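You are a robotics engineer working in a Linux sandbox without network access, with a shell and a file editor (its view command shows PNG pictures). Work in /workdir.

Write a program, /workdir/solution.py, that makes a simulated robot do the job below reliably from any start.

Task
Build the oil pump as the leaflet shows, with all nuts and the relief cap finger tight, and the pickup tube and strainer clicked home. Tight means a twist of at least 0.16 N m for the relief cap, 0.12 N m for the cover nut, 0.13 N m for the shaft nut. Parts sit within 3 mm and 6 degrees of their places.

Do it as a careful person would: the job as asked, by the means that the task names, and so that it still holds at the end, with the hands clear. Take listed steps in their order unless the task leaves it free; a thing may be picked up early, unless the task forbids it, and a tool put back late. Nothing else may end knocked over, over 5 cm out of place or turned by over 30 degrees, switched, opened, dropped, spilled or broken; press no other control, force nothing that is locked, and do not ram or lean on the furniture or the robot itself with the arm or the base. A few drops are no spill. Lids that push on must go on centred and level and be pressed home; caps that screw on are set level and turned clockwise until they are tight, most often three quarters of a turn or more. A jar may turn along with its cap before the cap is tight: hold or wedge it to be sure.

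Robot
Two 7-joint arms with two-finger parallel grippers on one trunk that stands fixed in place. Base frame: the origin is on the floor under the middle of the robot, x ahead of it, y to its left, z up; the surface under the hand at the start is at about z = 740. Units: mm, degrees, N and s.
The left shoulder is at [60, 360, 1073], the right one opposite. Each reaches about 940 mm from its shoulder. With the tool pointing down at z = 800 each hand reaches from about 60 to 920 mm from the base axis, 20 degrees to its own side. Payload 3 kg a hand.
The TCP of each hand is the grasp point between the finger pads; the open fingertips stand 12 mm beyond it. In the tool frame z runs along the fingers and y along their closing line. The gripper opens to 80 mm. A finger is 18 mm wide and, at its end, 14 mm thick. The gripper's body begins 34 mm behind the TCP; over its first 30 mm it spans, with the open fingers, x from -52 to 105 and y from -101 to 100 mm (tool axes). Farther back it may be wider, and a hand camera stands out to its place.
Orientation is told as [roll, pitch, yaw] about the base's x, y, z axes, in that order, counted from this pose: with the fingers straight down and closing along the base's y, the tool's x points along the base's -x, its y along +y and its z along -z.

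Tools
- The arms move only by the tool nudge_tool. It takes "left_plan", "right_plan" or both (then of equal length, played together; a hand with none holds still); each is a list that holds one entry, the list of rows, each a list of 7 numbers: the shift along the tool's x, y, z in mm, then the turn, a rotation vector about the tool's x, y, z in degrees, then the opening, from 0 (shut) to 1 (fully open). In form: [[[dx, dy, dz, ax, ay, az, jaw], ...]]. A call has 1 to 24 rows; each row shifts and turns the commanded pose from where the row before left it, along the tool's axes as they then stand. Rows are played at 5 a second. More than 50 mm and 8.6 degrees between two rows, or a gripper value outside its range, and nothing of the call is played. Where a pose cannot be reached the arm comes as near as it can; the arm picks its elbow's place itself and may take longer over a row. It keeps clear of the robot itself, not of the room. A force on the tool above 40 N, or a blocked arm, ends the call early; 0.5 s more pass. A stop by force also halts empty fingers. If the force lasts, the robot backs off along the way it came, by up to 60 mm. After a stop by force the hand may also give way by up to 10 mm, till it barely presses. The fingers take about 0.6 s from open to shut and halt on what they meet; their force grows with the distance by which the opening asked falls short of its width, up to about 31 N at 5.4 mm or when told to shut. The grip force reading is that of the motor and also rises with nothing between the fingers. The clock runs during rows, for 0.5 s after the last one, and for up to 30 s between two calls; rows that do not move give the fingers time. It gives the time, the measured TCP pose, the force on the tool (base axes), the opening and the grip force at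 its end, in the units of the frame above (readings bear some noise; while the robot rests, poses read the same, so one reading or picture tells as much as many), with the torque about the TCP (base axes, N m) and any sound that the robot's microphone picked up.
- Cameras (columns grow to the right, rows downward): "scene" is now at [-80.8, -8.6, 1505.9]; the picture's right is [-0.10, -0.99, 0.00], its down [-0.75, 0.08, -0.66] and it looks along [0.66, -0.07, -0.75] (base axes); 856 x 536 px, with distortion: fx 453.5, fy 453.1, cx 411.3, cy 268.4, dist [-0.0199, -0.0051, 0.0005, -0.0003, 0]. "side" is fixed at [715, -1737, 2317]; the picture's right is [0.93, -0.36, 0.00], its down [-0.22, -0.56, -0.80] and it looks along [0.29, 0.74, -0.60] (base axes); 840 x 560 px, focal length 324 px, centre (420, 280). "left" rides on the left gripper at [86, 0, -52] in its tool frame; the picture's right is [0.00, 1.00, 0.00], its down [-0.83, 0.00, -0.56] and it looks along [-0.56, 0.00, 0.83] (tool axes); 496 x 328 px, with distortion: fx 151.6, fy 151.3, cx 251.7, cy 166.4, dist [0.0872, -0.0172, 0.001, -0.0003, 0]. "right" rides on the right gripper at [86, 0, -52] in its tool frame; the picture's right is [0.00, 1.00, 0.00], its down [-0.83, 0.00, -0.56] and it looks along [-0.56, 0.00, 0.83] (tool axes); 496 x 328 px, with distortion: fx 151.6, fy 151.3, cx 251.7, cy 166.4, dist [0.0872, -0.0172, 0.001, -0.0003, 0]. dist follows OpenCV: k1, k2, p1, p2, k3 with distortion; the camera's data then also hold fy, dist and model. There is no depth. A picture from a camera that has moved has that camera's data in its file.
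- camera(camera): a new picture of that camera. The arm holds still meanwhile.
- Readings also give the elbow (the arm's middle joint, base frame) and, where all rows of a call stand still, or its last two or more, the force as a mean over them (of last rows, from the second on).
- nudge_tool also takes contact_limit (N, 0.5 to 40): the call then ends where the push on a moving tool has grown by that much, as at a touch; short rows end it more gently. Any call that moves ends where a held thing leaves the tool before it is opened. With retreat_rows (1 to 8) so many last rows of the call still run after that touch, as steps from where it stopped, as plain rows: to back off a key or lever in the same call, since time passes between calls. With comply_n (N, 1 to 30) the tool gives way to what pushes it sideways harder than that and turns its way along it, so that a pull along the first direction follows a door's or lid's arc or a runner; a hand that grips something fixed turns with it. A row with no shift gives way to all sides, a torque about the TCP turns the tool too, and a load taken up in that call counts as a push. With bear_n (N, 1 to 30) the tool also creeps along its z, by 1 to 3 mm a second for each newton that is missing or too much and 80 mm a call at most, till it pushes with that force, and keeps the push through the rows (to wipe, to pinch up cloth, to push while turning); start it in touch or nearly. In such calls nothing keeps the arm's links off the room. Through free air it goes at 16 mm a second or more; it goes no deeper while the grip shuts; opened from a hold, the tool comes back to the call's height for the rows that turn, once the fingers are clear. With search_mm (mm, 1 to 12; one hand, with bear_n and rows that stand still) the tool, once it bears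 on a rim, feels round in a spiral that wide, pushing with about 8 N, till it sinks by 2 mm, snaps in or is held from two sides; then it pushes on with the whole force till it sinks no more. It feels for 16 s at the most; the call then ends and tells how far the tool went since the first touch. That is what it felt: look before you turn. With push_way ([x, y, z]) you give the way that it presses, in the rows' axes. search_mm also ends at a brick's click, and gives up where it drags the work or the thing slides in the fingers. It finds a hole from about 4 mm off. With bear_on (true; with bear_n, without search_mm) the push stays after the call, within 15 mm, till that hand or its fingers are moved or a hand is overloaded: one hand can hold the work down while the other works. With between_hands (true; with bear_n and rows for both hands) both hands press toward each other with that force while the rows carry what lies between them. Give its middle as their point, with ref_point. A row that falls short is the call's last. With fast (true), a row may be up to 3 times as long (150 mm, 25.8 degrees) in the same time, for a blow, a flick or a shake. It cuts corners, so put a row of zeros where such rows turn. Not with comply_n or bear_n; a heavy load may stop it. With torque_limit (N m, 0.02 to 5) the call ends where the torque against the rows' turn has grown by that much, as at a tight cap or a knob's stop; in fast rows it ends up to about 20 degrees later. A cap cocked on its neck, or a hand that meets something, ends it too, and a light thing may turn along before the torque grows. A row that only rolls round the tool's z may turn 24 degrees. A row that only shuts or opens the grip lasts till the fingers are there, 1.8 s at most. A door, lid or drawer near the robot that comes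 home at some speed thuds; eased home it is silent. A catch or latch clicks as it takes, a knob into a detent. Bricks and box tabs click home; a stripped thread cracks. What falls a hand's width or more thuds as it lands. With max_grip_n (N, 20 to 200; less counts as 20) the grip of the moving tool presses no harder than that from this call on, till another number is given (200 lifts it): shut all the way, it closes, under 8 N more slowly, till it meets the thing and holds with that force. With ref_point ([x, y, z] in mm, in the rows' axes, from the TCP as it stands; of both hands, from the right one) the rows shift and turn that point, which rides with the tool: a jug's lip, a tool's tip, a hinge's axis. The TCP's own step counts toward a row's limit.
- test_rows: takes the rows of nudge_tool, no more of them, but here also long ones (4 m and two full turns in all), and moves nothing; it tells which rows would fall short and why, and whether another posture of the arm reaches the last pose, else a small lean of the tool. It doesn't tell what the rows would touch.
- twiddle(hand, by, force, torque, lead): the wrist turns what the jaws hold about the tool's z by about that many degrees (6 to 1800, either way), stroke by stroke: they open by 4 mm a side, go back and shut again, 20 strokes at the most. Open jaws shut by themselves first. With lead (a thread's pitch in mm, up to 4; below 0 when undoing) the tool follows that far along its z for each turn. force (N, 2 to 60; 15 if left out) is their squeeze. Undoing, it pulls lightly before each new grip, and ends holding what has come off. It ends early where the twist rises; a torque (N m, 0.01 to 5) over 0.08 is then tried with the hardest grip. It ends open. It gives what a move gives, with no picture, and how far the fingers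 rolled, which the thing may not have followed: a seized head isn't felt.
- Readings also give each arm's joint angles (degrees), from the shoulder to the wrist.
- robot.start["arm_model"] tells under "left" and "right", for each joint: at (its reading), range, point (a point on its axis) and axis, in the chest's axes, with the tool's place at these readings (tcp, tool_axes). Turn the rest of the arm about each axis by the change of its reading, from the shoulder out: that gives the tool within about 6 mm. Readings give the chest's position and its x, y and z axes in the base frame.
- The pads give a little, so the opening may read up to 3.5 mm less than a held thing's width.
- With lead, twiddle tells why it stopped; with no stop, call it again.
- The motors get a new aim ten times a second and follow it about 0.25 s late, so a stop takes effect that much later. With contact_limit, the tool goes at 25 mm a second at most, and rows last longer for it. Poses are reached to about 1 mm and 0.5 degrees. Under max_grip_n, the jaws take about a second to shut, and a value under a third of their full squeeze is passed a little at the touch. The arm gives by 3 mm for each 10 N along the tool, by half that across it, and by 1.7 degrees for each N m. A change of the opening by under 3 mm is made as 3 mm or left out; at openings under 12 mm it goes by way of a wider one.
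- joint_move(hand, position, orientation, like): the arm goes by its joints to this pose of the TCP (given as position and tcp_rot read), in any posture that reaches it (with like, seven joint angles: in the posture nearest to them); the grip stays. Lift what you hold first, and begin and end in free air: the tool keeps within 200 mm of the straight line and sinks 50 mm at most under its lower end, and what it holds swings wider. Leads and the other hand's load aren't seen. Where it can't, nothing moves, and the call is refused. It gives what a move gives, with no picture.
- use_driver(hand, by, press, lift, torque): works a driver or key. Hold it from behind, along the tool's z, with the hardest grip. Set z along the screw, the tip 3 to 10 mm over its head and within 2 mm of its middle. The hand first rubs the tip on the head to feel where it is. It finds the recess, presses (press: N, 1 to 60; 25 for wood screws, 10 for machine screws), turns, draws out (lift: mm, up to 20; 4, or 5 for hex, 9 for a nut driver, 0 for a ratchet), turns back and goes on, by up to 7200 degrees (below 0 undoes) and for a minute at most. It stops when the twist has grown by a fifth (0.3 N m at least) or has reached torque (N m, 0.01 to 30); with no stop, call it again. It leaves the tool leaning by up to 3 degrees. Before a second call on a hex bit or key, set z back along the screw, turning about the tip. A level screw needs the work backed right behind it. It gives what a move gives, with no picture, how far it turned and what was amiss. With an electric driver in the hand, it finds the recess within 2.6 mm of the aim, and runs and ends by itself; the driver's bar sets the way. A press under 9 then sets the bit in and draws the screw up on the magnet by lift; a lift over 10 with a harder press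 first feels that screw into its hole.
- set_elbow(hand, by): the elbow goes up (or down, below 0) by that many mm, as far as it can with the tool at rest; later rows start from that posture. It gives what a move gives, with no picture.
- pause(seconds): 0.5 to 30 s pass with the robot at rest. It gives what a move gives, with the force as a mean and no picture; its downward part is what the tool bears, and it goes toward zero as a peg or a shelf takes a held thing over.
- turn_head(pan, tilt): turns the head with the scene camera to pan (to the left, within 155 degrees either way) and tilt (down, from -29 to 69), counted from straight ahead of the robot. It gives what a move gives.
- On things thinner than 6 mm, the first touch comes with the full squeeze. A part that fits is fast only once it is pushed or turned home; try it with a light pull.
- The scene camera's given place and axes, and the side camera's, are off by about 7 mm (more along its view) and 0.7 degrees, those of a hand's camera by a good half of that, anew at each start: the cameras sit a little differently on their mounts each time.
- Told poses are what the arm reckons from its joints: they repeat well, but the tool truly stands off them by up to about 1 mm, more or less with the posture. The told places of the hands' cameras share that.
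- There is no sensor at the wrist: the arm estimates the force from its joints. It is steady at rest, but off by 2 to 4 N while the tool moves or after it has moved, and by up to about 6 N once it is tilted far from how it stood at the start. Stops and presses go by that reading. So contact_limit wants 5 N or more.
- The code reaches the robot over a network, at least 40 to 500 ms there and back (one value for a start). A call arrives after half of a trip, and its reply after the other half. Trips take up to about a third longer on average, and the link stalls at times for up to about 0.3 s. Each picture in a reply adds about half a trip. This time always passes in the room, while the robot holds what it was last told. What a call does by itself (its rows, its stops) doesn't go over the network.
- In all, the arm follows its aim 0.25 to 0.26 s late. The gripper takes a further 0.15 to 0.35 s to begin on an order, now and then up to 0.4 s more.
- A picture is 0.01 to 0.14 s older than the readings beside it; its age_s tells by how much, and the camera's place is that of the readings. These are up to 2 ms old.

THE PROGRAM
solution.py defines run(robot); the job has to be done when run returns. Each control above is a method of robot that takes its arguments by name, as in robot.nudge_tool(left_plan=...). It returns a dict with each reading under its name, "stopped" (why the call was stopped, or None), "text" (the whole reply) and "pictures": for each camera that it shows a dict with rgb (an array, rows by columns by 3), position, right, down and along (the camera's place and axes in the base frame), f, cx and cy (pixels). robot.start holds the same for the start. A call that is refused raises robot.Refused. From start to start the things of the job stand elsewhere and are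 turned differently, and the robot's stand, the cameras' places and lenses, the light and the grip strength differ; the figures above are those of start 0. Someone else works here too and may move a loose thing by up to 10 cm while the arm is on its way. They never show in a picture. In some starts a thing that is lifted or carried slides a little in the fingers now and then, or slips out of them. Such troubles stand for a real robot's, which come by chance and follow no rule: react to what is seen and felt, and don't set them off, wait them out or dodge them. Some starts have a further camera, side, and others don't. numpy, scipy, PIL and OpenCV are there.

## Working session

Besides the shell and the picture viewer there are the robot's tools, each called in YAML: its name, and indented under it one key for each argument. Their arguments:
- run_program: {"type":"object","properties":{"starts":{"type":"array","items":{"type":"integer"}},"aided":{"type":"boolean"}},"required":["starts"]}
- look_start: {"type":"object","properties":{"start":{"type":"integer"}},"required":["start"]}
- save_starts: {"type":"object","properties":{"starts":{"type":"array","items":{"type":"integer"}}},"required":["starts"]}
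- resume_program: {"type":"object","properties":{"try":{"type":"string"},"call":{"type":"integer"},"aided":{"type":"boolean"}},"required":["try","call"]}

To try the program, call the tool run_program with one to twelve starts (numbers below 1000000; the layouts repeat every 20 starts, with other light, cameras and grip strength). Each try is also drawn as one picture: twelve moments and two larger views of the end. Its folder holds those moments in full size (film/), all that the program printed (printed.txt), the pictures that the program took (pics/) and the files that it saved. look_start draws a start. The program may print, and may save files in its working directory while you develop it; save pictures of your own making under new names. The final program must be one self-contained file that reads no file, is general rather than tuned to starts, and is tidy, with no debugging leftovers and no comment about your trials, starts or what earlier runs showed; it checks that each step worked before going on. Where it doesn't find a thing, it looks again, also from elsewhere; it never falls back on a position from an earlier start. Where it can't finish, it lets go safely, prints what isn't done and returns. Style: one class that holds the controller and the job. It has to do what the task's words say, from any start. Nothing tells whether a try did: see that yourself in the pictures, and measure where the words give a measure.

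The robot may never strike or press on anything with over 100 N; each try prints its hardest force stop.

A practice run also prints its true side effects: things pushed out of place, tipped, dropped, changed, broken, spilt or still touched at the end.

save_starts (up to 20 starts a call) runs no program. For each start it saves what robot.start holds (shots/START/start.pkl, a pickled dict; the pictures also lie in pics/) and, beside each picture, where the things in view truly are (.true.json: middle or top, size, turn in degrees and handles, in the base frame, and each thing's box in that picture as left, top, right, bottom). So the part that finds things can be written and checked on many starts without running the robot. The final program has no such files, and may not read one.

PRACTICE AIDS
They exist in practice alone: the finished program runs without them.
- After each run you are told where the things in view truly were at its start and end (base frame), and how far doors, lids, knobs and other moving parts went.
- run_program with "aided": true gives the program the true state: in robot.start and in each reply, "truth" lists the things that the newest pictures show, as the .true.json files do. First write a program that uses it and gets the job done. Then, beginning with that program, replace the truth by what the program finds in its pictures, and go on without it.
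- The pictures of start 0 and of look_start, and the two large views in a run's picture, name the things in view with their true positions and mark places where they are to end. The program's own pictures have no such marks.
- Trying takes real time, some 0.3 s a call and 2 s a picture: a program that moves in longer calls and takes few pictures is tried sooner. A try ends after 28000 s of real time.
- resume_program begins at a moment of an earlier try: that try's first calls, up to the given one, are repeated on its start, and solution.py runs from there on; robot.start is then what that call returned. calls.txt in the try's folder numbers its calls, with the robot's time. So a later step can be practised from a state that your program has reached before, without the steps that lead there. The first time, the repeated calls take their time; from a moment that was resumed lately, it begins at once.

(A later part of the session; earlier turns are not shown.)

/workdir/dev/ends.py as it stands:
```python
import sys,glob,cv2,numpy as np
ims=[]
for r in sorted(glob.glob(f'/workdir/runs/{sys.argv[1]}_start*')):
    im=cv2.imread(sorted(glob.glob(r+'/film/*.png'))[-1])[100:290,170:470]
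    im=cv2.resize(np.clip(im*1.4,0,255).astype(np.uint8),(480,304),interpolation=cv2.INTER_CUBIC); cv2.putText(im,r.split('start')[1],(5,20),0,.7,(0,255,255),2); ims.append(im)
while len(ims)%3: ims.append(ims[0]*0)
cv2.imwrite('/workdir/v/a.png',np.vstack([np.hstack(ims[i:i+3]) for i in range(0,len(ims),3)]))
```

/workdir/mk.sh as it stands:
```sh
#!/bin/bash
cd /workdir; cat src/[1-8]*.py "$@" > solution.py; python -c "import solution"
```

View /workdir/v/b.png

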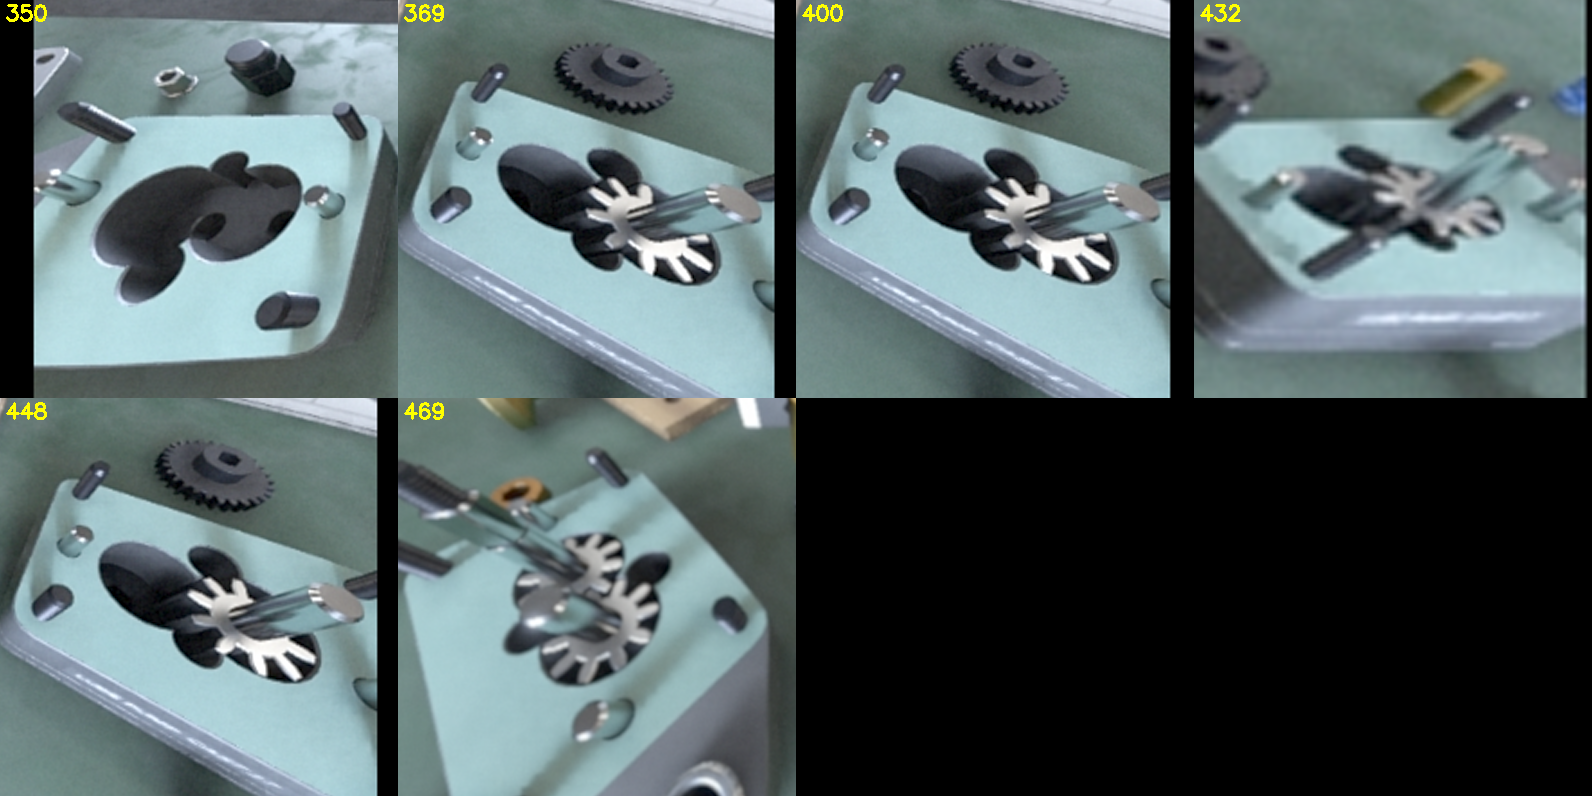

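```bash
cd /workdir && cat > solution.py <<'E'
def run(robot):
    s=robot.start
    for h in ('left','right'):
        print(h,s[h+'_position'],s[h+'_tcp_rot'],s[h+'_grip_width'],s[h+'_contact_force'])
    seen={}
    for c in ('left','right','scene'):
        for t in robot.camera(camera=c).get('truth') or []:
            if any(k in t['name'] for k in ('gear','shaft nut','body')): seen[t['name']]=(t['centre'],t['yaw'],t['tilt'])
    print(seen)
E
```

```text
(no output)
```

resume_program:
  try: "runs/046_start447"
  call: 328
  aided: true

```text
start 447: the program ran to its end; ended at 646 s after 3 calls; force stops 0; side effects: lube driver is still touched; picture: runs/047_start447/film.png
truly, at the start (base frame, mm): oil pump body middle [492.0, -110.0, 772.0], turned -90.0 degrees; dowel middle [589.0, 225.0, 765.0], turned -82.0 degrees; dowel middle [596.0, 176.0, 765.0], turned -82.0 degrees; long-shaft gear middle [439.0, 102.0, 790.0], turned -157.0 degrees; short-shaft gear middle [336.0, -38.0, 773.0], turned -5.0 degrees; relief plunger middle [598.0, -224.0, 753.0], turned 159.0 degrees; relief spring middle [600.0, -296.0, 758.0], turned -106.0 degrees; pump cover middle [417.0, -332.0, 752.0], turned -78.0 degrees; flanged bush middle [365.0, 19.0, 752.0], turned 108.0 degrees; flanged bush middle [483.0, 25.0, 752.0], turned 149.0 degrees; drive gear middle [634.0, -114.0, 750.0], turned 161.0 degrees; relief cap middle [377.0, -126.0, 755.0], turned -142.0 degrees; cover nut middle [542.0, -306.0, 745.0], turned -144.0 degrees; cover nut middle [384.0, -190.0, 745.0], turned 83.0 degrees; cover nut middle [530.0, -601.0, 745.0], turned -110.0 degrees; cover nut middle [533.0, -438.0, 745.0], turned 103.0 degrees
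truly, at the end (base frame, mm): oil pump body middle [492.0, -110.0, 772.0], turned -90.0 degrees; dowel middle [492.0, -33.0, 775.0], turned -62.0 degrees; dowel middle [484.0, -140.0, 775.0], turned -22.0 degrees; long-shaft gear middle [489.0, -64.0, 820.0], turned -167.0 degrees; short-shaft gear middle [492.0, -104.0, 778.0], turned 179.0 degrees; relief plunger middle [598.0, -224.0, 753.0], turned 159.0 degrees; relief spring middle [600.0, -296.0, 758.0], turned -106.0 degrees; pump cover middle [417.0, -332.0, 752.0], turned -78.0 degrees; flanged bush middle [365.0, 19.0, 752.0], turned 108.0 degrees; flanged bush middle [483.0, 25.0, 752.0], turned 149.0 degrees; drive gear middle [634.0, -114.0, 750.0], turned 161.0 degrees; relief cap middle [377.0, -126.0, 755.0], turned -142.0 degrees; cover nut middle [542.0, -306.0, 745.0], turned -144.0 degrees; cover nut middle [384.0, -190.0, 745.0], turned 83.0 degrees; cover nut middle [530.0, -601.0, 745.0], turned -110.0 degrees; cover nut middle [533.0, -438.0, 745.0], turned 103.0 degrees
left [492.5, -69.2, 861.7] [-0.2, -0.2, -59.5] 13.3 [0.0, 1.2, -1.8]
right [340.0, -559.7, 999.7] [-0.2, 0.0, -0.2] 0.0 [-1.2, 2.5, 0.4]
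{'oil pump body': ([492.0, -110.0, 772.0], -90.0, 0), 'long-shaft gear': ([489.0, -64.0, 820.0], -167.0, 4), 'short-shaft gear': ([492.0, -104.0, 778.0], 179.0, 0), 'drive gear': ([634.0, -114.0, 750.0], 161.0, 0)}
```

resume_program:
  try: "runs/046_start450"
  call: 629
  aided: true

```text
start 450: the program ran to its end; ended at 1401 s after 3 calls; force stops 0; side effects: lube lock is still touched; picture: runs/048_start450/film.png
truly, at the start (base frame, mm): oil pump body middle [707.0, -81.0, 772.0], turned -128.0 degrees; dowel middle [609.0, 240.0, 765.0], turned -98.0 degrees; dowel middle [603.0, 190.0, 765.0], turned -98.0 degrees; long-shaft gear middle [468.0, 266.0, 790.0], turned -98.0 degrees; short-shaft gear middle [551.0, -53.0, 773.0], turned -85.0 degrees; relief plunger middle [777.0, 224.0, 753.0], turned -3.0 degrees; relief spring middle [461.0, -1.0, 758.0], turned 0.0 degrees; pump cover middle [634.0, -494.0, 752.0], turned 5.0 degrees; flanged bush middle [496.0, -46.0, 752.0], turned -82.0 degrees; flanged bush middle [455.0, 209.0, 752.0], turned -53.0 degrees; drive gear middle [649.0, -361.0, 750.0], turned 160.0 degrees; relief cap middle [477.0, -116.0, 755.0], turned 52.0 degrees; cover nut middle [562.0, -401.0, 745.0], turned 179.0 degrees; cover nut middle [451.0, -256.0, 745.0], turned 99.0 degrees; cover nut middle [520.0, -176.0, 745.0], turned -141.0 degrees; cover nut middle [683.0, -257.0, 745.0], turned 26.0 degrees
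truly, at the end (base frame, mm): oil pump body middle [706.0, -81.0, 772.0], turned -128.0 degrees; dowel middle [754.0, -21.0, 775.0], turned -85.0 degrees; dowel middle [680.0, -100.0, 775.0], turned -88.0 degrees; long-shaft gear middle [731.0, -50.0, 795.0], turned -121.0 degrees; short-shaft gear middle [709.0, -78.0, 778.0], turned -86.0 degrees; pump cover middle [720.0, -64.0, 792.0], turned -128.0 degrees; flanged bush middle [709.0, -78.0, 799.0], turned -42.0 degrees; drive gear middle [731.0, -50.0, 822.0], turned 56.0 degrees; relief cap middle [660.0, -140.0, 796.0], turned 92.0 degrees; cover nut middle [786.0, -43.0, 796.0], turned 149.0 degrees; cover nut middle [725.0, 6.0, 796.0], turned 100.0 degrees; cover nut middle [716.0, -132.0, 796.0], turned -132.0 degrees; cover nut middle [654.0, -84.0, 796.0], turned -31.0 degrees; shaft nut middle [731.0, -50.0, 847.0], turned -84.0 degrees; pickup tube middle [881.0, 164.0, 759.0], turned -157.0 degrees; strainer middle [587.0, -241.0, 746.0], turned 85.0 degrees
left [340.2, 561.7, 997.5] [-0.2, 0.0, -0.2] 24.6 [-1.7, 0.6, 0.1]
right [733.1, -49.2, 859.9] [-0.2, 0.0, -173.6] 18.0 [0.6, 0.2, 1.7]
{'oil pump body': ([706.0, -81.0, 772.0], -128.0, 0), 'long-shaft gear': ([731.0, -50.0, 795.0], -121.0, 0), 'short-shaft gear': ([709.0, -78.0, 778.0], -86.0, 0), 'drive gear': ([731.0, -50.0, 822.0], 56.0, 1), 'shaft nut': ([731.0, -50.0, 847.0], -84.0, 0)}
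```

```bash
cd /workdir && cp /tmp/solution_046.py solution.py
```

```text
(no output)
```

```bash
cd /workdir && ./mk.sh && cmp solution.py runs/046_start455/solution.py && echo identical
```

```text
identical
```

run_program:
  starts: [456,457,458,459,460,461,462,463,464,465,466,467]

```text
start 456: the program ran to its end; ended at 1587 s after 729 calls; force stops 1, the hardest at 40 N; side effects: none; picture: runs/049_start456/film.png
truly, at the start (base frame, mm): oil pump body middle [696.0, -112.0, 772.0], turned 92.0 degrees; dowel middle [643.0, 334.0, 765.0], turned -90.0 degrees; dowel middle [643.0, 284.0, 765.0], turned -90.0 degrees; long-shaft gear middle [711.0, 107.0, 790.0], turned 7.0 degrees; short-shaft gear middle [634.0, 99.0, 773.0], turned -165.0 degrees; relief plunger middle [551.0, 246.0, 753.0], turned -146.0 degrees; relief spring middle [757.0, 35.0, 758.0], turned 71.0 degrees; pump cover middle [697.0, -351.0, 752.0], turned -167.0 degrees; flanged bush middle [808.0, 237.0, 752.0], turned -74.0 degrees; flanged bush middle [484.0, 304.0, 752.0], turned 36.0 degrees; drive gear middle [582.0, -199.0, 750.0], turned -78.0 degrees; relief cap middle [502.0, -60.0, 755.0], turned -68.0 degrees; cover nut middle [461.0, -145.0, 745.0], turned -133.0 degrees; cover nut middle [469.0, 77.0, 745.0], turned -140.0 degrees; cover nut middle [590.0, -83.0, 745.0], turned -148.0 degrees; cover nut middle [487.0, -298.0, 745.0], turned 150.0 degrees
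truly, at the end (base frame, mm): oil pump body middle [695.0, -110.0, 772.0], turned 92.0 degrees; dowel middle [702.0, -79.0, 775.0], turned -86.0 degrees; dowel middle [697.0, -187.0, 775.0], turned -77.0 degrees; long-shaft gear middle [696.0, -151.0, 795.0], turned -17.0 degrees; short-shaft gear middle [695.0, -115.0, 778.0], turned -106.0 degrees; pump cover middle [695.0, -133.0, 792.0], turned 92.0 degrees; flanged bush middle [695.0, -115.0, 799.0], turned -4.0 degrees; flanged bush middle [696.0, -151.0, 799.0], turned 35.0 degrees; drive gear middle [696.0, -151.0, 822.0], turned -18.0 degrees; relief cap middle [692.0, -37.0, 796.0], turned -48.0 degrees; cover nut middle [655.0, -78.0, 796.0], turned -152.0 degrees; cover nut middle [658.0, -192.0, 796.0], turned -172.0 degrees; cover nut middle [732.0, -75.0, 796.0], turned -112.0 degrees; cover nut middle [736.0, -189.0, 796.0], turned -161.0 degrees; shaft nut middle [696.0, -151.0, 837.0], turned -174.0 degrees; pickup tube middle [661.0, -119.0, 832.0], turned -79.0 degrees
The pump is built.

start 457: the program ran to its end; ended at 1686 s after 717 calls; force stops 0; side effects: none; picture: runs/049_start457/film.png
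truly, at the start (base frame, mm): oil pump body middle [510.0, -22.0, 772.0], turned 71.0 degrees; dowel middle [688.0, 305.0, 765.0], turned -90.0 degrees; dowel middle [688.0, 255.0, 765.0], turned -90.0 degrees; long-shaft gear middle [672.0, 6.0, 790.0], turned 137.0 degrees; short-shaft gear middle [855.0, 188.0, 773.0], turned 107.0 degrees; relief plunger middle [484.0, 122.0, 753.0], turned 98.0 degrees; relief spring middle [803.0, -42.0, 758.0], turned -36.0 degrees; pump cover middle [763.0, -374.0, 752.0], turned -7.0 degrees; flanged bush middle [561.0, 168.0, 752.0], turned 46.0 degrees; flanged bush middle [812.0, 369.0, 752.0], turned -175.0 degrees; drive gear middle [678.0, -95.0, 750.0], turned 167.0 degrees; relief cap middle [561.0, 283.0, 755.0], turned -154.0 degrees; cover nut middle [580.0, -283.0, 745.0], turned -44.0 degrees; cover nut middle [598.0, -346.0, 745.0], turned 62.0 degrees; cover nut middle [710.0, -168.0, 745.0], turned 72.0 degrees; cover nut middle [507.0, -492.0, 745.0], turned -110.0 degrees
truly, at the end (base frame, mm): oil pump body middle [509.0, -21.0, 772.0], turned 71.0 degrees; dowel middle [527.0, 5.0, 775.0], turned -90.0 degrees; dowel middle [484.0, -94.0, 775.0], turned -80.0 degrees; long-shaft gear middle [496.0, -60.0, 795.0], turned 100.0 degrees; short-shaft gear middle [507.0, -26.0, 778.0], turned 60.0 degrees; pump cover middle [501.0, -43.0, 792.0], turned 72.0 degrees; flanged bush middle [496.0, -60.0, 799.0], turned 38.0 degrees; flanged bush middle [507.0, -26.0, 799.0], turned -171.0 degrees; drive gear middle [496.0, -59.0, 822.0], turned 101.0 degrees; relief cap middle [533.0, 49.0, 796.0], turned -128.0 degrees; cover nut middle [483.0, 23.0, 796.0], turned -56.0 degrees; cover nut middle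 [521.0, -110.0, 796.0], turned 60.0 degrees; cover nut middle [557.0, -1.0, 796.0], turned 155.0 degrees; cover nut middle [447.0, -85.0, 796.0], turned -130.0 degrees; shaft nut middle [496.0, -60.0, 837.0], turned -34.0 degrees; pickup tube middle [475.0, -18.0, 832.0], turned 101.0 degrees
The pump is built.

start 458: the program ran to its end; ended at 1677 s after 777 calls; force stops 0; side effects: none; picture: runs/049_start458/film.png
truly, at the start (base frame, mm): oil pump body middle [685.0, -206.0, 772.0], turned -19.0 degrees; dowel middle [634.0, 146.0, 765.0], turned -89.0 degrees; dowel middle [635.0, 96.0, 765.0], turned -89.0 degrees; long-shaft gear middle [784.0, 100.0, 790.0], turned -130.0 degrees; short-shaft gear middle [526.0, 195.0, 773.0], turned 27.0 degrees; relief plunger middle [485.0, -147.0, 753.0], turned 147.0 degrees; relief spring middle [498.0, -57.0, 758.0], turned -179.0 degrees; pump cover middle [725.0, -423.0, 752.0], turned 110.0 degrees; flanged bush middle [795.0, 26.0, 752.0], turned -4.0 degrees; flanged bush middle [849.0, 213.0, 752.0], turned 51.0 degrees; drive gear middle [548.0, -460.0, 750.0], turned 122.0 degrees; relief cap middle [490.0, -221.0, 755.0], turned -155.0 degrees; cover nut middle [627.0, -623.0, 745.0], turned -144.0 degrees; cover nut middle [523.0, -644.0, 745.0], turned -162.0 degrees; cover nut middle [455.0, -506.0, 745.0], turned -9.0 degrees; cover nut middle [571.0, -565.0, 745.0], turned -162.0 degrees
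truly, at the end (base frame, mm): oil pump body middle [685.0, -207.0, 772.0], turned -19.0 degrees; pump cover middle [663.0, -200.0, 792.0], turned -19.0 degrees; flanged bush middle [680.0, -206.0, 799.0], turned -83.0 degrees; drive gear middle [646.0, -195.0, 822.0], turned 104.0 degrees; relief cap middle [755.0, -231.0, 796.0], turned -49.0 degrees; cover nut middle [621.0, -145.0, 796.0], turned -164.0 degrees; cover nut middle [704.0, -255.0, 796.0], turned -163.0 degrees; cover nut middle [729.0, -182.0, 796.0], turned 81.0 degrees; cover nut middle [596.0, -219.0, 796.0], turned -152.0 degrees; shaft nut middle [646.0, -194.0, 837.0], turned 150.0 degrees; pickup tube middle [688.0, -174.0, 832.0], turned -138.0 degrees; strainer middle [688.0, -174.0, 870.0], turned -48.0 degrees
The pump is built.

start 459: the program ran to its end; ended at 1831 s after 801 calls; force stops 0; side effects: none; picture: runs/049_start459/film.png
truly, at the start (base frame, mm): oil pump body middle [701.0, -82.0, 772.0], turned 98.0 degrees; dowel middle [681.0, 243.0, 765.0], turned -88.0 degrees; dowel middle [682.0, 193.0, 765.0], turned -88.0 degrees; long-shaft gear middle [553.0, 4.0, 790.0], turned 50.0 degrees; short-shaft gear middle [821.0, 88.0, 773.0], turned -104.0 degrees; relief plunger middle [618.0, 70.0, 753.0], turned -130.0 degrees; relief spring middle [604.0, -78.0, 758.0], turned 169.0 degrees; pump cover middle [800.0, -417.0, 752.0], turned -64.0 degrees; flanged bush middle [843.0, 336.0, 752.0], turned 17.0 degrees; flanged bush middle [597.0, 207.0, 752.0], turned 18.0 degrees; drive gear middle [561.0, -251.0, 750.0], turned 2.0 degrees; relief cap middle [831.0, 234.0, 755.0], turned 68.0 degrees; cover nut middle [560.0, -89.0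, 745.0], turned 159.0 degrees; cover nut middle [821.0, -144.0, 745.0], turned 101.0 degrees; cover nut middle [547.0, -516.0, 745.0], turned -129.0 degrees; cover nut middle [665.0, -332.0, 745.0], turned -11.0 degrees
truly, at the end (base frame, mm): oil pump body middle [700.0, -81.0, 772.0], turned 98.0 degrees; long-shaft gear middle [706.0, -122.0, 795.0], turned 19.0 degrees; short-shaft gear middle [701.0, -87.0, 778.0], turned -90.0 degrees; pump cover middle [703.0, -105.0, 792.0], turned 98.0 degrees; flanged bush middle [701.0, -87.0, 799.0], turned 44.0 degrees; drive gear middle [706.0, -122.0, 822.0], turned 13.0 degrees; relief cap middle [690.0, -8.0, 796.0], turned 78.0 degrees; cover nut middle [734.0, -42.0, 796.0], turned -108.0 degrees; cover nut middle [657.0, -53.0, 796.0], turned 152.0 degrees; cover nut middle [672.0, -166.0, 796.0], turned -167.0 degrees; cover nut middle [750.0, -155.0, 796.0], turned 84.0 degrees; shaft nut middle [706.0, -122.0, 837.0], turned -46.0 degrees; pickup tube middle [668.0, -94.0, 832.0], turned 140.0 degrees; strainer middle [668.0, -94.0, 870.0], turned -33.0 degrees
tube: it did not go in
The pump is built.

start 460: the program ran to its end; ended at 1464 s after 706 calls; force stops 1, the hardest at 40 N; side effects: none; picture: runs/049_start460/film.png
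truly, at the start (base frame, mm): oil pump body middle [644.0, -20.0, 772.0], turned -3.0 degrees; dowel middle [624.0, 322.0, 765.0], turned -90.0 degrees; dowel middle [624.0, 272.0, 765.0], turned -90.0 degrees; long-shaft gear middle [680.0, 83.0, 790.0], turned 29.0 degrees; short-shaft gear middle [807.0, 189.0, 773.0], turned 51.0 degrees; relief plunger middle [594.0, 75.0, 753.0], turned -53.0 degrees; relief spring middle [533.0, 302.0, 758.0], turned 26.0 degrees; pump cover middle [629.0, -357.0, 752.0], turned 2.0 degrees; flanged bush middle [534.0, 242.0, 752.0], turned -78.0 degrees; flanged bush middle [495.0, 15.0, 752.0], turned 108.0 degrees; drive gear middle [705.0, -209.0, 750.0], turned -137.0 degrees; relief cap middle [545.0, 399.0, 755.0], turned -17.0 degrees; cover nut middle [500.0, -319.0, 745.0], turned 27.0 degrees; cover nut middle [427.0, -238.0, 745.0], turned 17.0 degrees; cover nut middle [579.0, -154.0, 745.0], turned 108.0 degrees; cover nut middle [730.0, -409.0, 745.0], turned -167.0 degrees
truly, at the end (base frame, mm): oil pump body middle [642.0, -16.0, 772.0], turned -1.0 degrees; dowel middle [672.0, -26.0, 775.0], turned -90.0 degrees; dowel middle [564.0, -15.0, 775.0], turned -92.0 degrees; long-shaft gear middle [600.0, -16.0, 795.0], turned -37.0 degrees; short-shaft gear middle [636.0, -17.0, 778.0], turned 124.0 degrees; pump cover middle [618.0, -16.0, 792.0], turned -1.0 degrees; flanged bush middle [600.0, -16.0, 799.0], turned -102.0 degrees; flanged bush middle [636.0, -17.0, 799.0], turned 59.0 degrees; drive gear middle [600.0, -15.0, 822.0], turned 148.0 degrees; relief cap middle [715.0, -17.0, 796.0], turned -10.0 degrees; cover nut middle [562.0, 24.0, 796.0], turned 32.0 degrees; cover nut middle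 [676.0, 22.0, 796.0], turned -2.0 degrees; cover nut middle [561.0, -54.0, 796.0], turned 104.0 degrees; cover nut middle [675.0, -56.0, 796.0], turned -146.0 degrees; shaft nut middle [600.0, -16.0, 837.0], turned 98.0 degrees; pickup tube middle [633.0, 17.0, 832.0], turned -85.0 degrees
The pump is built.

start 461: the program ran to its end; ended at 1652 s after 771 calls; force stops 1, the hardest at 40 N; side effects: none; picture: runs/049_start461/film.png
truly, at the start (base frame, mm): oil pump body middle [600.0, -132.0, 772.0], turned 2.0 degrees; dowel middle [530.0, 210.0, 765.0], turned -97.0 degrees; dowel middle [524.0, 161.0, 765.0], turned -97.0 degrees; long-shaft gear middle [668.0, 272.0, 790.0], turned -14.0 degrees; short-shaft gear middle [672.0, 62.0, 759.0], turned 82.0 degrees; relief plunger middle [700.0, 145.0, 753.0], turned -111.0 degrees; relief spring middle [497.0, -11.0, 758.0], turned 120.0 degrees; pump cover middle [645.0, -407.0, 752.0], turned -175.0 degrees; flanged bush middle [426.0, 211.0, 752.0], turned 115.0 degrees; flanged bush middle [748.0, -119.0, 752.0], turned 40.0 degrees; drive gear middle [427.0, -111.0, 750.0], turned -23.0 degrees; relief cap middle [427.0, 71.0, 755.0], turned -34.0 degrees; cover nut middle [553.0, -253.0, 745.0], turned -34.0 degrees; cover nut middle [524.0, -333.0, 745.0], turned 11.0 degrees; cover nut middle [411.0, -205.0, 745.0], turned -146.0 degrees; cover nut middle [517.0, -380.0, 745.0], turned -75.0 degrees
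truly, at the end (base frame, mm): oil pump body middle [600.0, -134.0, 772.0], turned 2.0 degrees; dowel middle [631.0, -142.0, 775.0], turned -78.0 degrees; dowel middle [523.0, -137.0, 775.0], turned -106.0 degrees; long-shaft gear middle [559.0, -136.0, 795.0], turned -77.0 degrees; short-shaft gear middle [595.0, -135.0, 778.0], turned 171.0 degrees; pump cover middle [577.0, -135.0, 792.0], turned 2.0 degrees; flanged bush middle [559.0, -136.0, 799.0], turned 104.0 degrees; flanged bush middle [595.0, -135.0, 799.0], turned 33.0 degrees; drive gear middle [559.0, -136.0, 822.0], turned -81.0 degrees; relief cap middle [674.0, -131.0, 796.0], turned -27.0 degrees; cover nut middle [635.0, -172.0, 796.0], turned 39.0 degrees; cover nut middle [518.0, -98.0, 796.0], turned 39.0 degrees; cover nut middle [632.0, -94.0, 796.0], turned -176.0 degrees; cover nut middle [522.0, -176.0, 796.0], turned -70.0 degrees; shaft nut middle [559.0, -136.0, 837.0], turned 127.0 degrees; pickup tube middle [590.0, -102.0, 832.0], turned -108.0 degrees
The pump is built.

start 462: the program ran to its end; ended at 1738 s after 735 calls; force stops 0; side effects: none; picture: runs/049_start462/film.png
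truly, at the start (base frame, mm): oil pump body middle [578.0, -57.0, 772.0], turned -92.0 degrees; dowel middle [480.0, 239.0, 765.0], turned -83.0 degrees; dowel middle [486.0, 189.0, 765.0], turned -83.0 degrees; long-shaft gear middle [370.0, 129.0, 790.0], turned 1.0 degrees; short-shaft gear middle [397.0, 205.0, 773.0], turned -147.0 degrees; relief plunger middle [341.0, 304.0, 753.0], turned 160.0 degrees; relief spring middle [310.0, 157.0, 758.0], turned -25.0 degrees; pump cover middle [594.0, -380.0, 752.0], turned 36.0 degrees; flanged bush middle [700.0, 288.0, 752.0], turned 92.0 degrees; flanged bush middle [636.0, 160.0, 752.0], turned -61.0 degrees; drive gear middle [503.0, -591.0, 750.0], turned 141.0 degrees; relief cap middle [289.0, 265.0, 755.0], turned 61.0 degrees; cover nut middle [433.0, -44.0, 745.0], turned 18.0 degrees; cover nut middle [340.0, -390.0, 745.0], turned -176.0 degrees; cover nut middle [316.0, -293.0, 745.0], turned 31.0 degrees; cover nut middle [285.0, -528.0, 745.0], turned -94.0 degrees
truly, at the end (base frame, mm): oil pump body middle [578.0, -58.0, 772.0], turned -92.0 degrees; dowel middle [568.0, -88.0, 775.0], turned -90.0 degrees; pump cover middle [579.0, -35.0, 792.0], turned -92.0 degrees; flanged bush middle [578.0, -53.0, 799.0], turned -52.0 degrees; drive gear middle [579.0, -17.0, 822.0], turned 121.0 degrees; relief cap middle [575.0, -132.0, 796.0], turned 68.0 degrees; cover nut middle [542.0, 24.0, 796.0], turned -163.0 degrees; cover nut middle [620.0, 21.0, 796.0], turned -173.0 degrees; cover nut middle [615.0, -93.0, 796.0], turned 22.0 degrees; cover nut middle [538.0, -90.0, 796.0], turned -113.0 degrees; shaft nut middle [579.0, -17.0, 837.0], turned 137.0 degrees; pickup tube middle [611.0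, -51.0, 832.0], turned 109.0 degrees; strainer middle [611.0, -51.0, 870.0], turned -84.0 degrees; turbine shaft middle [360.0, -900.0, 836.0], turned -90.0 degrees; tray middle [630.0, 720.0, 757.0], turned -90.0 degrees; shaft stand middle [360.0, -900.0, 750.0], turned -90.0 degrees
The pump is built.

start 463: the program ran to its end; ended at 1831 s after 788 calls; force stops 0; side effects: none; picture: runs/049_start463/film.png
truly, at the start (base frame, mm): oil pump body middle [565.0, -64.0, 772.0], turned -179.0 degrees; dowel middle [649.0, 303.0, 765.0], turned -87.0 degrees; dowel middle [652.0, 253.0, 765.0], turned -87.0 degrees; long-shaft gear middle [583.0, 68.0, 790.0], turned 115.0 degrees; short-shaft gear middle [493.0, 122.0, 773.0], turned -108.0 degrees; relief plunger middle [573.0, 135.0, 753.0], turned 139.0 degrees; relief spring middle [679.0, 29.0, 758.0], turned 111.0 degrees; pump cover middle [760.0, -169.0, 752.0], turned 99.0 degrees; flanged bush middle [526.0, 332.0, 752.0], turned -51.0 degrees; flanged bush middle [551.0, 398.0, 752.0], turned 34.0 degrees; drive gear middle [605.0, -192.0, 750.0], turned 54.0 degrees; relief cap middle [728.0, -13.0, 755.0], turned 107.0 degrees; cover nut middle [559.0, -315.0, 745.0], turned -145.0 degrees; cover nut middle [774.0, -291.0, 745.0], turned 150.0 degrees; cover nut middle [498.0, -276.0, 745.0], turned 41.0 degrees; cover nut middle [674.0, -281.0, 745.0], turned 138.0 degrees
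truly, at the end (base frame, mm): oil pump body middle [565.0, -64.0, 772.0], turned -179.0 degrees; dowel middle [533.0, -56.0, 775.0], turned -143.0 degrees; pump cover middle [587.0, -64.0, 792.0], turned -179.0 degrees; flanged bush middle [605.0, -64.0, 799.0], turned -76.0 degrees; flanged bush middle [569.0, -64.0, 799.0], turned -66.0 degrees; drive gear middle [605.0, -64.0, 822.0], turned 40.0 degrees; relief cap middle [491.0, -66.0, 796.0], turned -19.0 degrees; cover nut middle [645.0, -102.0, 796.0], turned -157.0 degrees; cover nut middle [530.0, -26.0, 796.0], turned 157.0 degrees; cover nut middle [644.0, -24.0, 796.0], turned 48.0 degrees; cover nut middle [531.0, -104.0, 796.0], turned 118.0 degrees; shaft nut middle [605.0, -64.0, 837.0], turned -6.0 degrees; pickup tube middle [572.0, -97.0, 832.0], turned -105.0 degrees; strainer middle [572.0, -97.0, 870.0], turned -18.0 degrees; turbine shaft middle [510.0, -850.0, 836.0], turned -90.0 degrees; shaft stand middle [510.0, -850.0, 750.0], turned -90.0 degrees
dowel: it slipped out of the fingers
cover: it slipped out of the fingers
The pump is built.

start 464: the program ran to its end; ended at 1576 s after 716 calls; force stops 0; side effects: none; picture: runs/049_start464/film.png
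truly, at the start (base frame, mm): oil pump body middle [627.0, -121.0, 772.0], turned 69.0 degrees; dowel middle [638.0, 255.0, 765.0], turned -90.0 degrees; dowel middle [638.0, 205.0, 765.0], turned -90.0 degrees; long-shaft gear middle [517.0, 61.0, 790.0], turned 3.0 degrees; short-shaft gear middle [461.0, 152.0, 773.0], turned -4.0 degrees; relief plunger middle [443.0, 76.0, 753.0], turned 82.0 degrees; relief spring middle [786.0, 238.0, 758.0], turned 156.0 degrees; pump cover middle [755.0, -377.0, 752.0], turned -9.0 degrees; flanged bush middle [532.0, 128.0, 752.0], turned -130.0 degrees; flanged bush middle [756.0, -2.0, 752.0], turned 84.0 degrees; drive gear middle [501.0, -293.0, 750.0], turned -61.0 degrees; relief cap middle [570.0, 297.0, 755.0], turned 103.0 degrees; cover nut middle [743.0, -237.0, 745.0], turned -83.0 degrees; cover nut middle [560.0, -441.0, 745.0], turned -131.0 degrees; cover nut middle [485.0, -66.0, 745.0], turned -54.0 degrees; cover nut middle [439.0, -79.0, 745.0], turned 38.0 degrees
truly, at the end (base frame, mm): oil pump body middle [627.0, -121.0, 772.0], turned 69.0 degrees; pump cover middle [618.0, -142.0, 792.0], turned 70.0 degrees; drive gear middle [612.0, -158.0, 822.0], turned 153.0 degrees; relief cap middle [653.0, -51.0, 796.0], turned 110.0 degrees; cover nut middle [562.0, -182.0, 796.0], turned -136.0 degrees; cover nut middle [602.0, -75.0, 796.0], turned -117.0 degrees; cover nut middle [635.0, -209.0, 796.0], turned 55.0 degrees; shaft nut middle [612.0, -159.0, 837.0], turned -61.0 degrees; pickup tube middle [593.0, -117.0, 832.0], turned 168.0 degrees; strainer middle [593.0, -117.0, 870.0], turned 108.0 degrees; turbine shaft middle [510.0, -900.0, 836.0], turned -90.0 degrees
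The pump is built.

start 465: the program ran to its end; ended at 1629 s after 723 calls; force stops 1, the hardest at 40 N; side effects: none; picture: runs/049_start465/film.png
truly, at the start (base frame, mm): oil pump body middle [545.0, 28.0, 772.0], turned -170.0 degrees; dowel middle [631.0, 338.0, 765.0], turned -91.0 degrees; dowel middle [631.0, 288.0, 765.0], turned -91.0 degrees; long-shaft gear middle [494.0, 308.0, 790.0], turned 22.0 degrees; short-shaft gear middle [450.0, 189.0, 773.0], turned 57.0 degrees; relief plunger middle [697.0, 46.0, 753.0], turned 96.0 degrees; relief spring middle [412.0, -13.0, 758.0], turned -26.0 degrees; pump cover middle [737.0, -255.0, 752.0], turned -114.0 degrees; flanged bush middle [556.0, 145.0, 752.0], turned 86.0 degrees; flanged bush middle [536.0, 404.0, 752.0], turned 100.0 degrees; drive gear middle [728.0, -93.0, 750.0], turned 169.0 degrees; relief cap middle [513.0, -172.0, 755.0], turned -85.0 degrees; cover nut middle [589.0, -106.0, 745.0], turned 38.0 degrees; cover nut middle [541.0, -404.0, 745.0], turned -151.0 degrees; cover nut middle [612.0, -351.0, 745.0], turned 67.0 degrees; cover nut middle [470.0, -76.0, 745.0], turned -34.0 degrees
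truly, at the end (base frame, mm): oil pump body middle [542.0, 26.0, 772.0], turned -169.0 degrees; dowel middle [617.0, 41.0, 775.0], turned -85.0 degrees; long-shaft gear middle [582.0, 34.0, 795.0], turned -20.0 degrees; pump cover middle [565.0, 30.0, 792.0], turned -169.0 degrees; flanged bush middle [547.0, 27.0, 799.0], turned -13.0 degrees; flanged bush middle [582.0, 34.0, 799.0], turned 68.0 degrees; drive gear middle [582.0, 34.0, 822.0], turned 167.0 degrees; relief cap middle [469.0, 11.0, 796.0], turned -69.0 degrees; cover nut middle [613.0, 80.0, 796.0], turned -5.0 degrees; cover nut middle [628.0, 3.0, 796.0], turned -137.0 degrees; cover nut middle [516.0, -19.0, 796.0], turned 63.0 degrees; cover nut middle [501.0, 57.0, 796.0], turned 43.0 degrees; shaft nut middle [582.0, 34.0, 837.0], turned -67.0 degrees; pickup tube middle [556.0, -5.0, 832.0], turned -128.0 degrees; strainer middle [556.0, -5.0, 870.0], turned 8.0 degrees; turbine shaft middle [510.0, -850.0, 836.0], turned -90.0 degrees
The pump is built.

start 466: the program ran to its end; ended at 1678 s after 728 calls; force stops 0; side effects: none; picture: runs/049_start466/film.png
truly, at the start (base frame, mm): oil pump body middle [614.0, -53.0, 772.0], turned -89.0 degrees; dowel middle [630.0, 322.0, 765.0], turned -96.0 degrees; dowel middle [624.0, 272.0, 765.0], turned -96.0 degrees; long-shaft gear middle [518.0, 166.0, 790.0], turned 126.0 degrees; short-shaft gear middle [738.0, -55.0, 773.0], turned -16.0 degrees; relief plunger middle [758.0, 133.0, 753.0], turned -24.0 degrees; relief spring middle [507.0, -126.0, 758.0], turned -81.0 degrees; pump cover middle [673.0, -298.0, 752.0], turned -178.0 degrees; flanged bush middle [467.0, 244.0, 752.0], turned 125.0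 degrees; flanged bush middle [549.0, 78.0, 752.0], turned -138.0 degrees; drive gear middle [758.0, -163.0, 750.0], turned -63.0 degrees; relief cap middle [857.0, 294.0, 755.0], turned 128.0 degrees; cover nut middle [469.0, 28.0, 745.0], turned -40.0 degrees; cover nut middle [443.0, -22.0, 745.0], turned -133.0 degrees; cover nut middle [645.0, -469.0, 745.0], turned -164.0 degrees; cover nut middle [464.0, -182.0, 745.0], turned 132.0 degrees
truly, at the end (base frame, mm): oil pump body middle [613.0, -53.0, 772.0], turned -88.0 degrees; dowel middle [605.0, -84.0, 775.0], turned -98.0 degrees; pump cover middle [611.0, -30.0, 792.0], turned -88.0 degrees; flanged bush middle [612.0, -48.0, 799.0], turned 175.0 degrees; drive gear middle [611.0, -13.0, 822.0], turned -140.0 degrees; relief cap middle [616.0, -127.0, 796.0], turned 70.0 degrees; cover nut middle [575.0, -89.0, 796.0], turned 11.0 degrees; cover nut middle [648.0, 28.0, 796.0], turned -171.0 degrees; cover nut middle [571.0, 25.0, 796.0], turned -100.0 degrees; cover nut middle [653.0, -85.0, 796.0], turned 150.0 degrees; shaft nut middle [611.0, -12.0, 837.0], turned -6.0 degrees; pickup tube middle [645.0, -44.0, 832.0], turned 172.0 degrees; strainer middle [645.0, -44.0, 870.0], turned 34.0 degrees; turbine shaft middle [510.0, -850.0, 836.0], turned -90.0 degrees; shaft stand middle [510.0, -850.0, 750.0], turned -90.0 degrees
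The pump is built.

start 467: the program ran to its end; ended at 1752 s after 776 calls; force stops 0; side effects: none; picture: runs/049_start467/film.png
truly, at the start (base frame, mm): oil pump body middle [492.0, -110.0, 772.0], turned -90.0 degrees; dowel middle [589.0, 225.0, 765.0], turned -82.0 degrees; dowel middle [596.0, 176.0, 765.0], turned -82.0 degrees; long-shaft gear middle [439.0, 102.0, 790.0], turned -157.0 degrees; short-shaft gear middle [336.0, -38.0, 773.0], turned -5.0 degrees; relief plunger middle [598.0, -224.0, 753.0], turned 159.0 degrees; relief spring middle [600.0, -296.0, 758.0], turned -106.0 degrees; pump cover middle [417.0, -332.0, 752.0], turned -78.0 degrees; flanged bush middle [365.0, 19.0, 752.0], turned 108.0 degrees; flanged bush middle [483.0, 24.0, 752.0], turned 149.0 degrees; drive gear middle [634.0, -114.0, 750.0], turned 161.0 degrees; relief cap middle [377.0, -126.0, 755.0], turned -142.0 degrees; cover nut middle [542.0, -306.0, 745.0], turned -144.0 degrees; cover nut middle [384.0, -190.0, 745.0], turned 83.0 degrees; cover nut middle [530.0, -601.0, 745.0], turned -110.0 degrees; cover nut middle [533.0, -438.0, 745.0], turned 103.0 degrees
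truly, at the end (base frame, mm): oil pump body middle [490.0, -110.0, 772.0], turned -91.0 degrees; dowel middle [491.0, -33.0, 775.0], turned -50.0 degrees; dowel middle [480.0, -140.0, 775.0], turned -21.0 degrees; long-shaft gear middle [490.0, -69.0, 795.0], turned 113.0 degrees; short-shaft gear middle [490.0, -105.0, 778.0], turned 86.0 degrees; pump cover middle [490.0, -86.0, 792.0], turned -91.0 degrees; flanged bush middle [490.0, -104.0, 799.0], turned 99.0 degrees; drive gear middle [490.0, -69.0, 822.0], turned 108.0 degrees; relief cap middle [488.0, -184.0, 796.0], turned -126.0 degrees; cover nut middle [528.0, -145.0, 796.0], turned -159.0 degrees; cover nut middle [452.0, -29.0, 796.0], turned 72.0 degrees; cover nut middle [450.0, -143.0, 796.0], turned -119.0 degrees; cover nut middle [530.0, -31.0, 796.0], turned 60.0 degrees; shaft nut middle [490.0, -69.0, 837.0], turned 159.0 degrees; pickup tube middle [523.0, -102.0, 832.0], turned -91.0 degrees; strainer middle [523.0, -102.0, 870.0], turned -36.0 degrees
cover: it slipped out of the fingers
cover: it slipped out of the fingers
The pump is built.
```

```bash
cd /workdir && python dev/ends.py 049; cmp solution.py runs/049_start467/solution.py && echo identical; cat runs/046_*/printed.txt runs/049_*/printed.txt | grep -v built | sed 's/^[^:]*: //' | sort | uniq -c | sort -rn; grep -l slipped runs/046_*/printed.txt runs/049_*/printed.txt | wc -l
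```

```text
identical
     10 it slipped out of the fingers
      4 it did not go in
      3 it is no longer where it was seen
      2 the fingers did not close on it
      1 there is no way to take it
      1 the left arm did not arrive: out of reach
      1 it was not found
      1 it did not get tight
7
```

View /workdir/v/a.png

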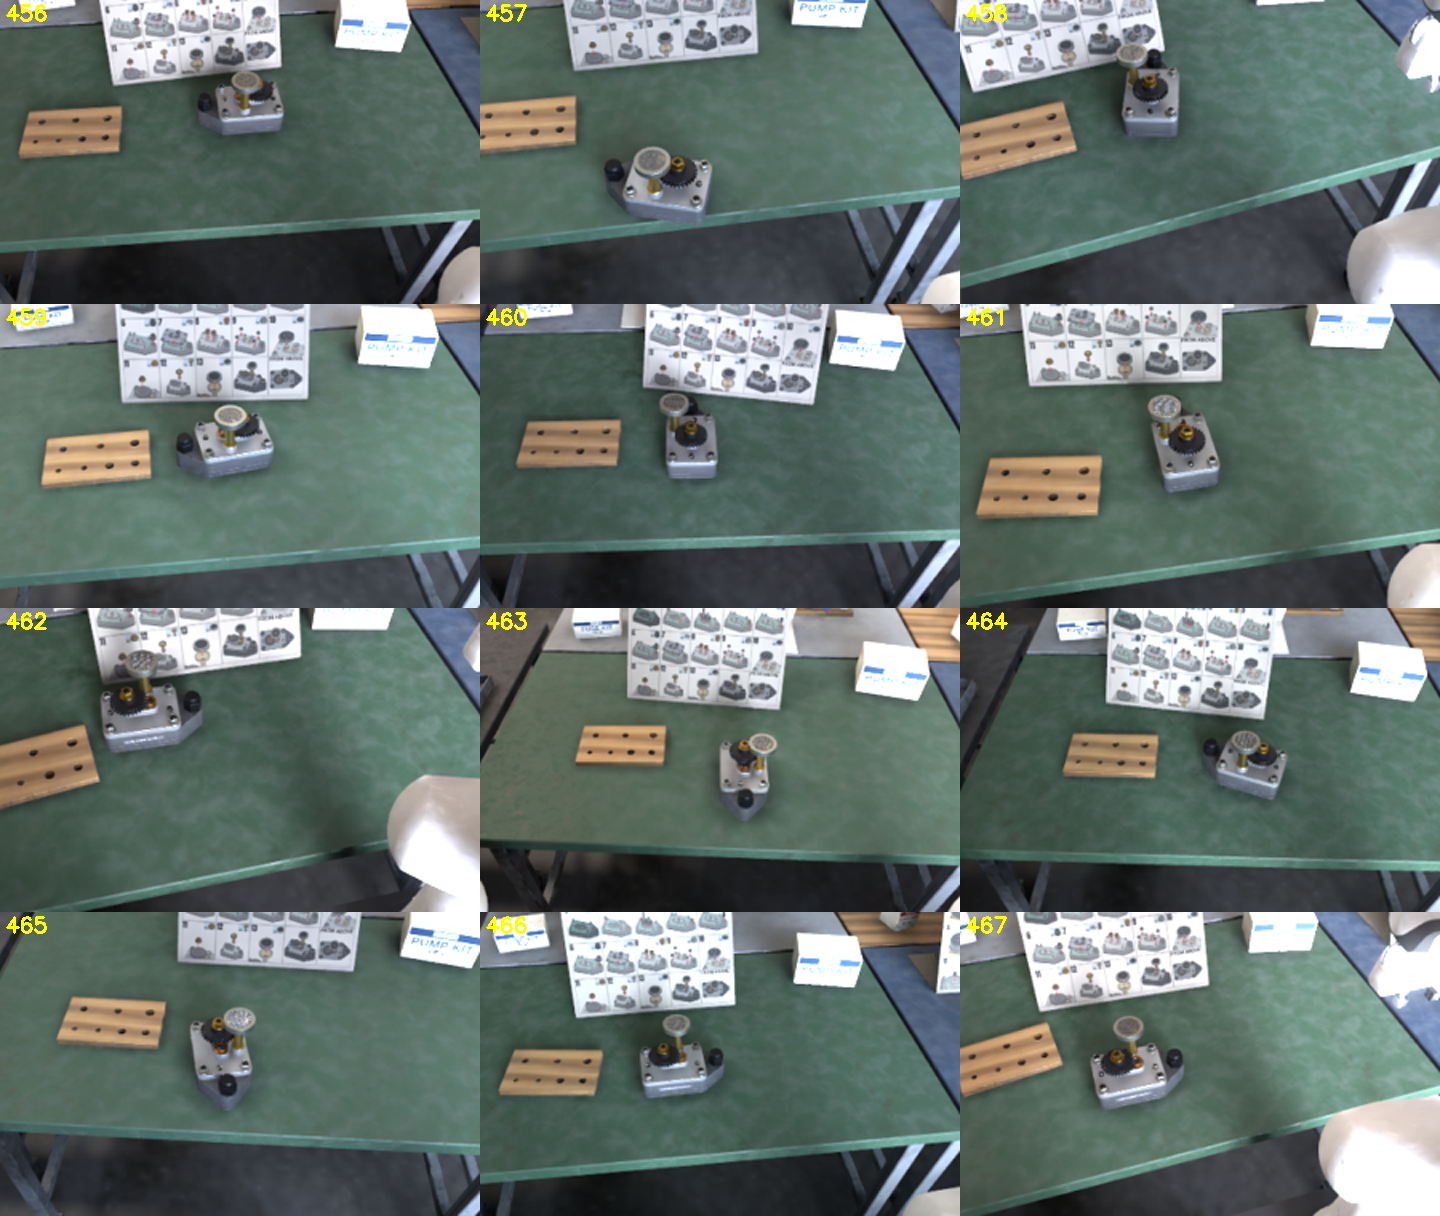

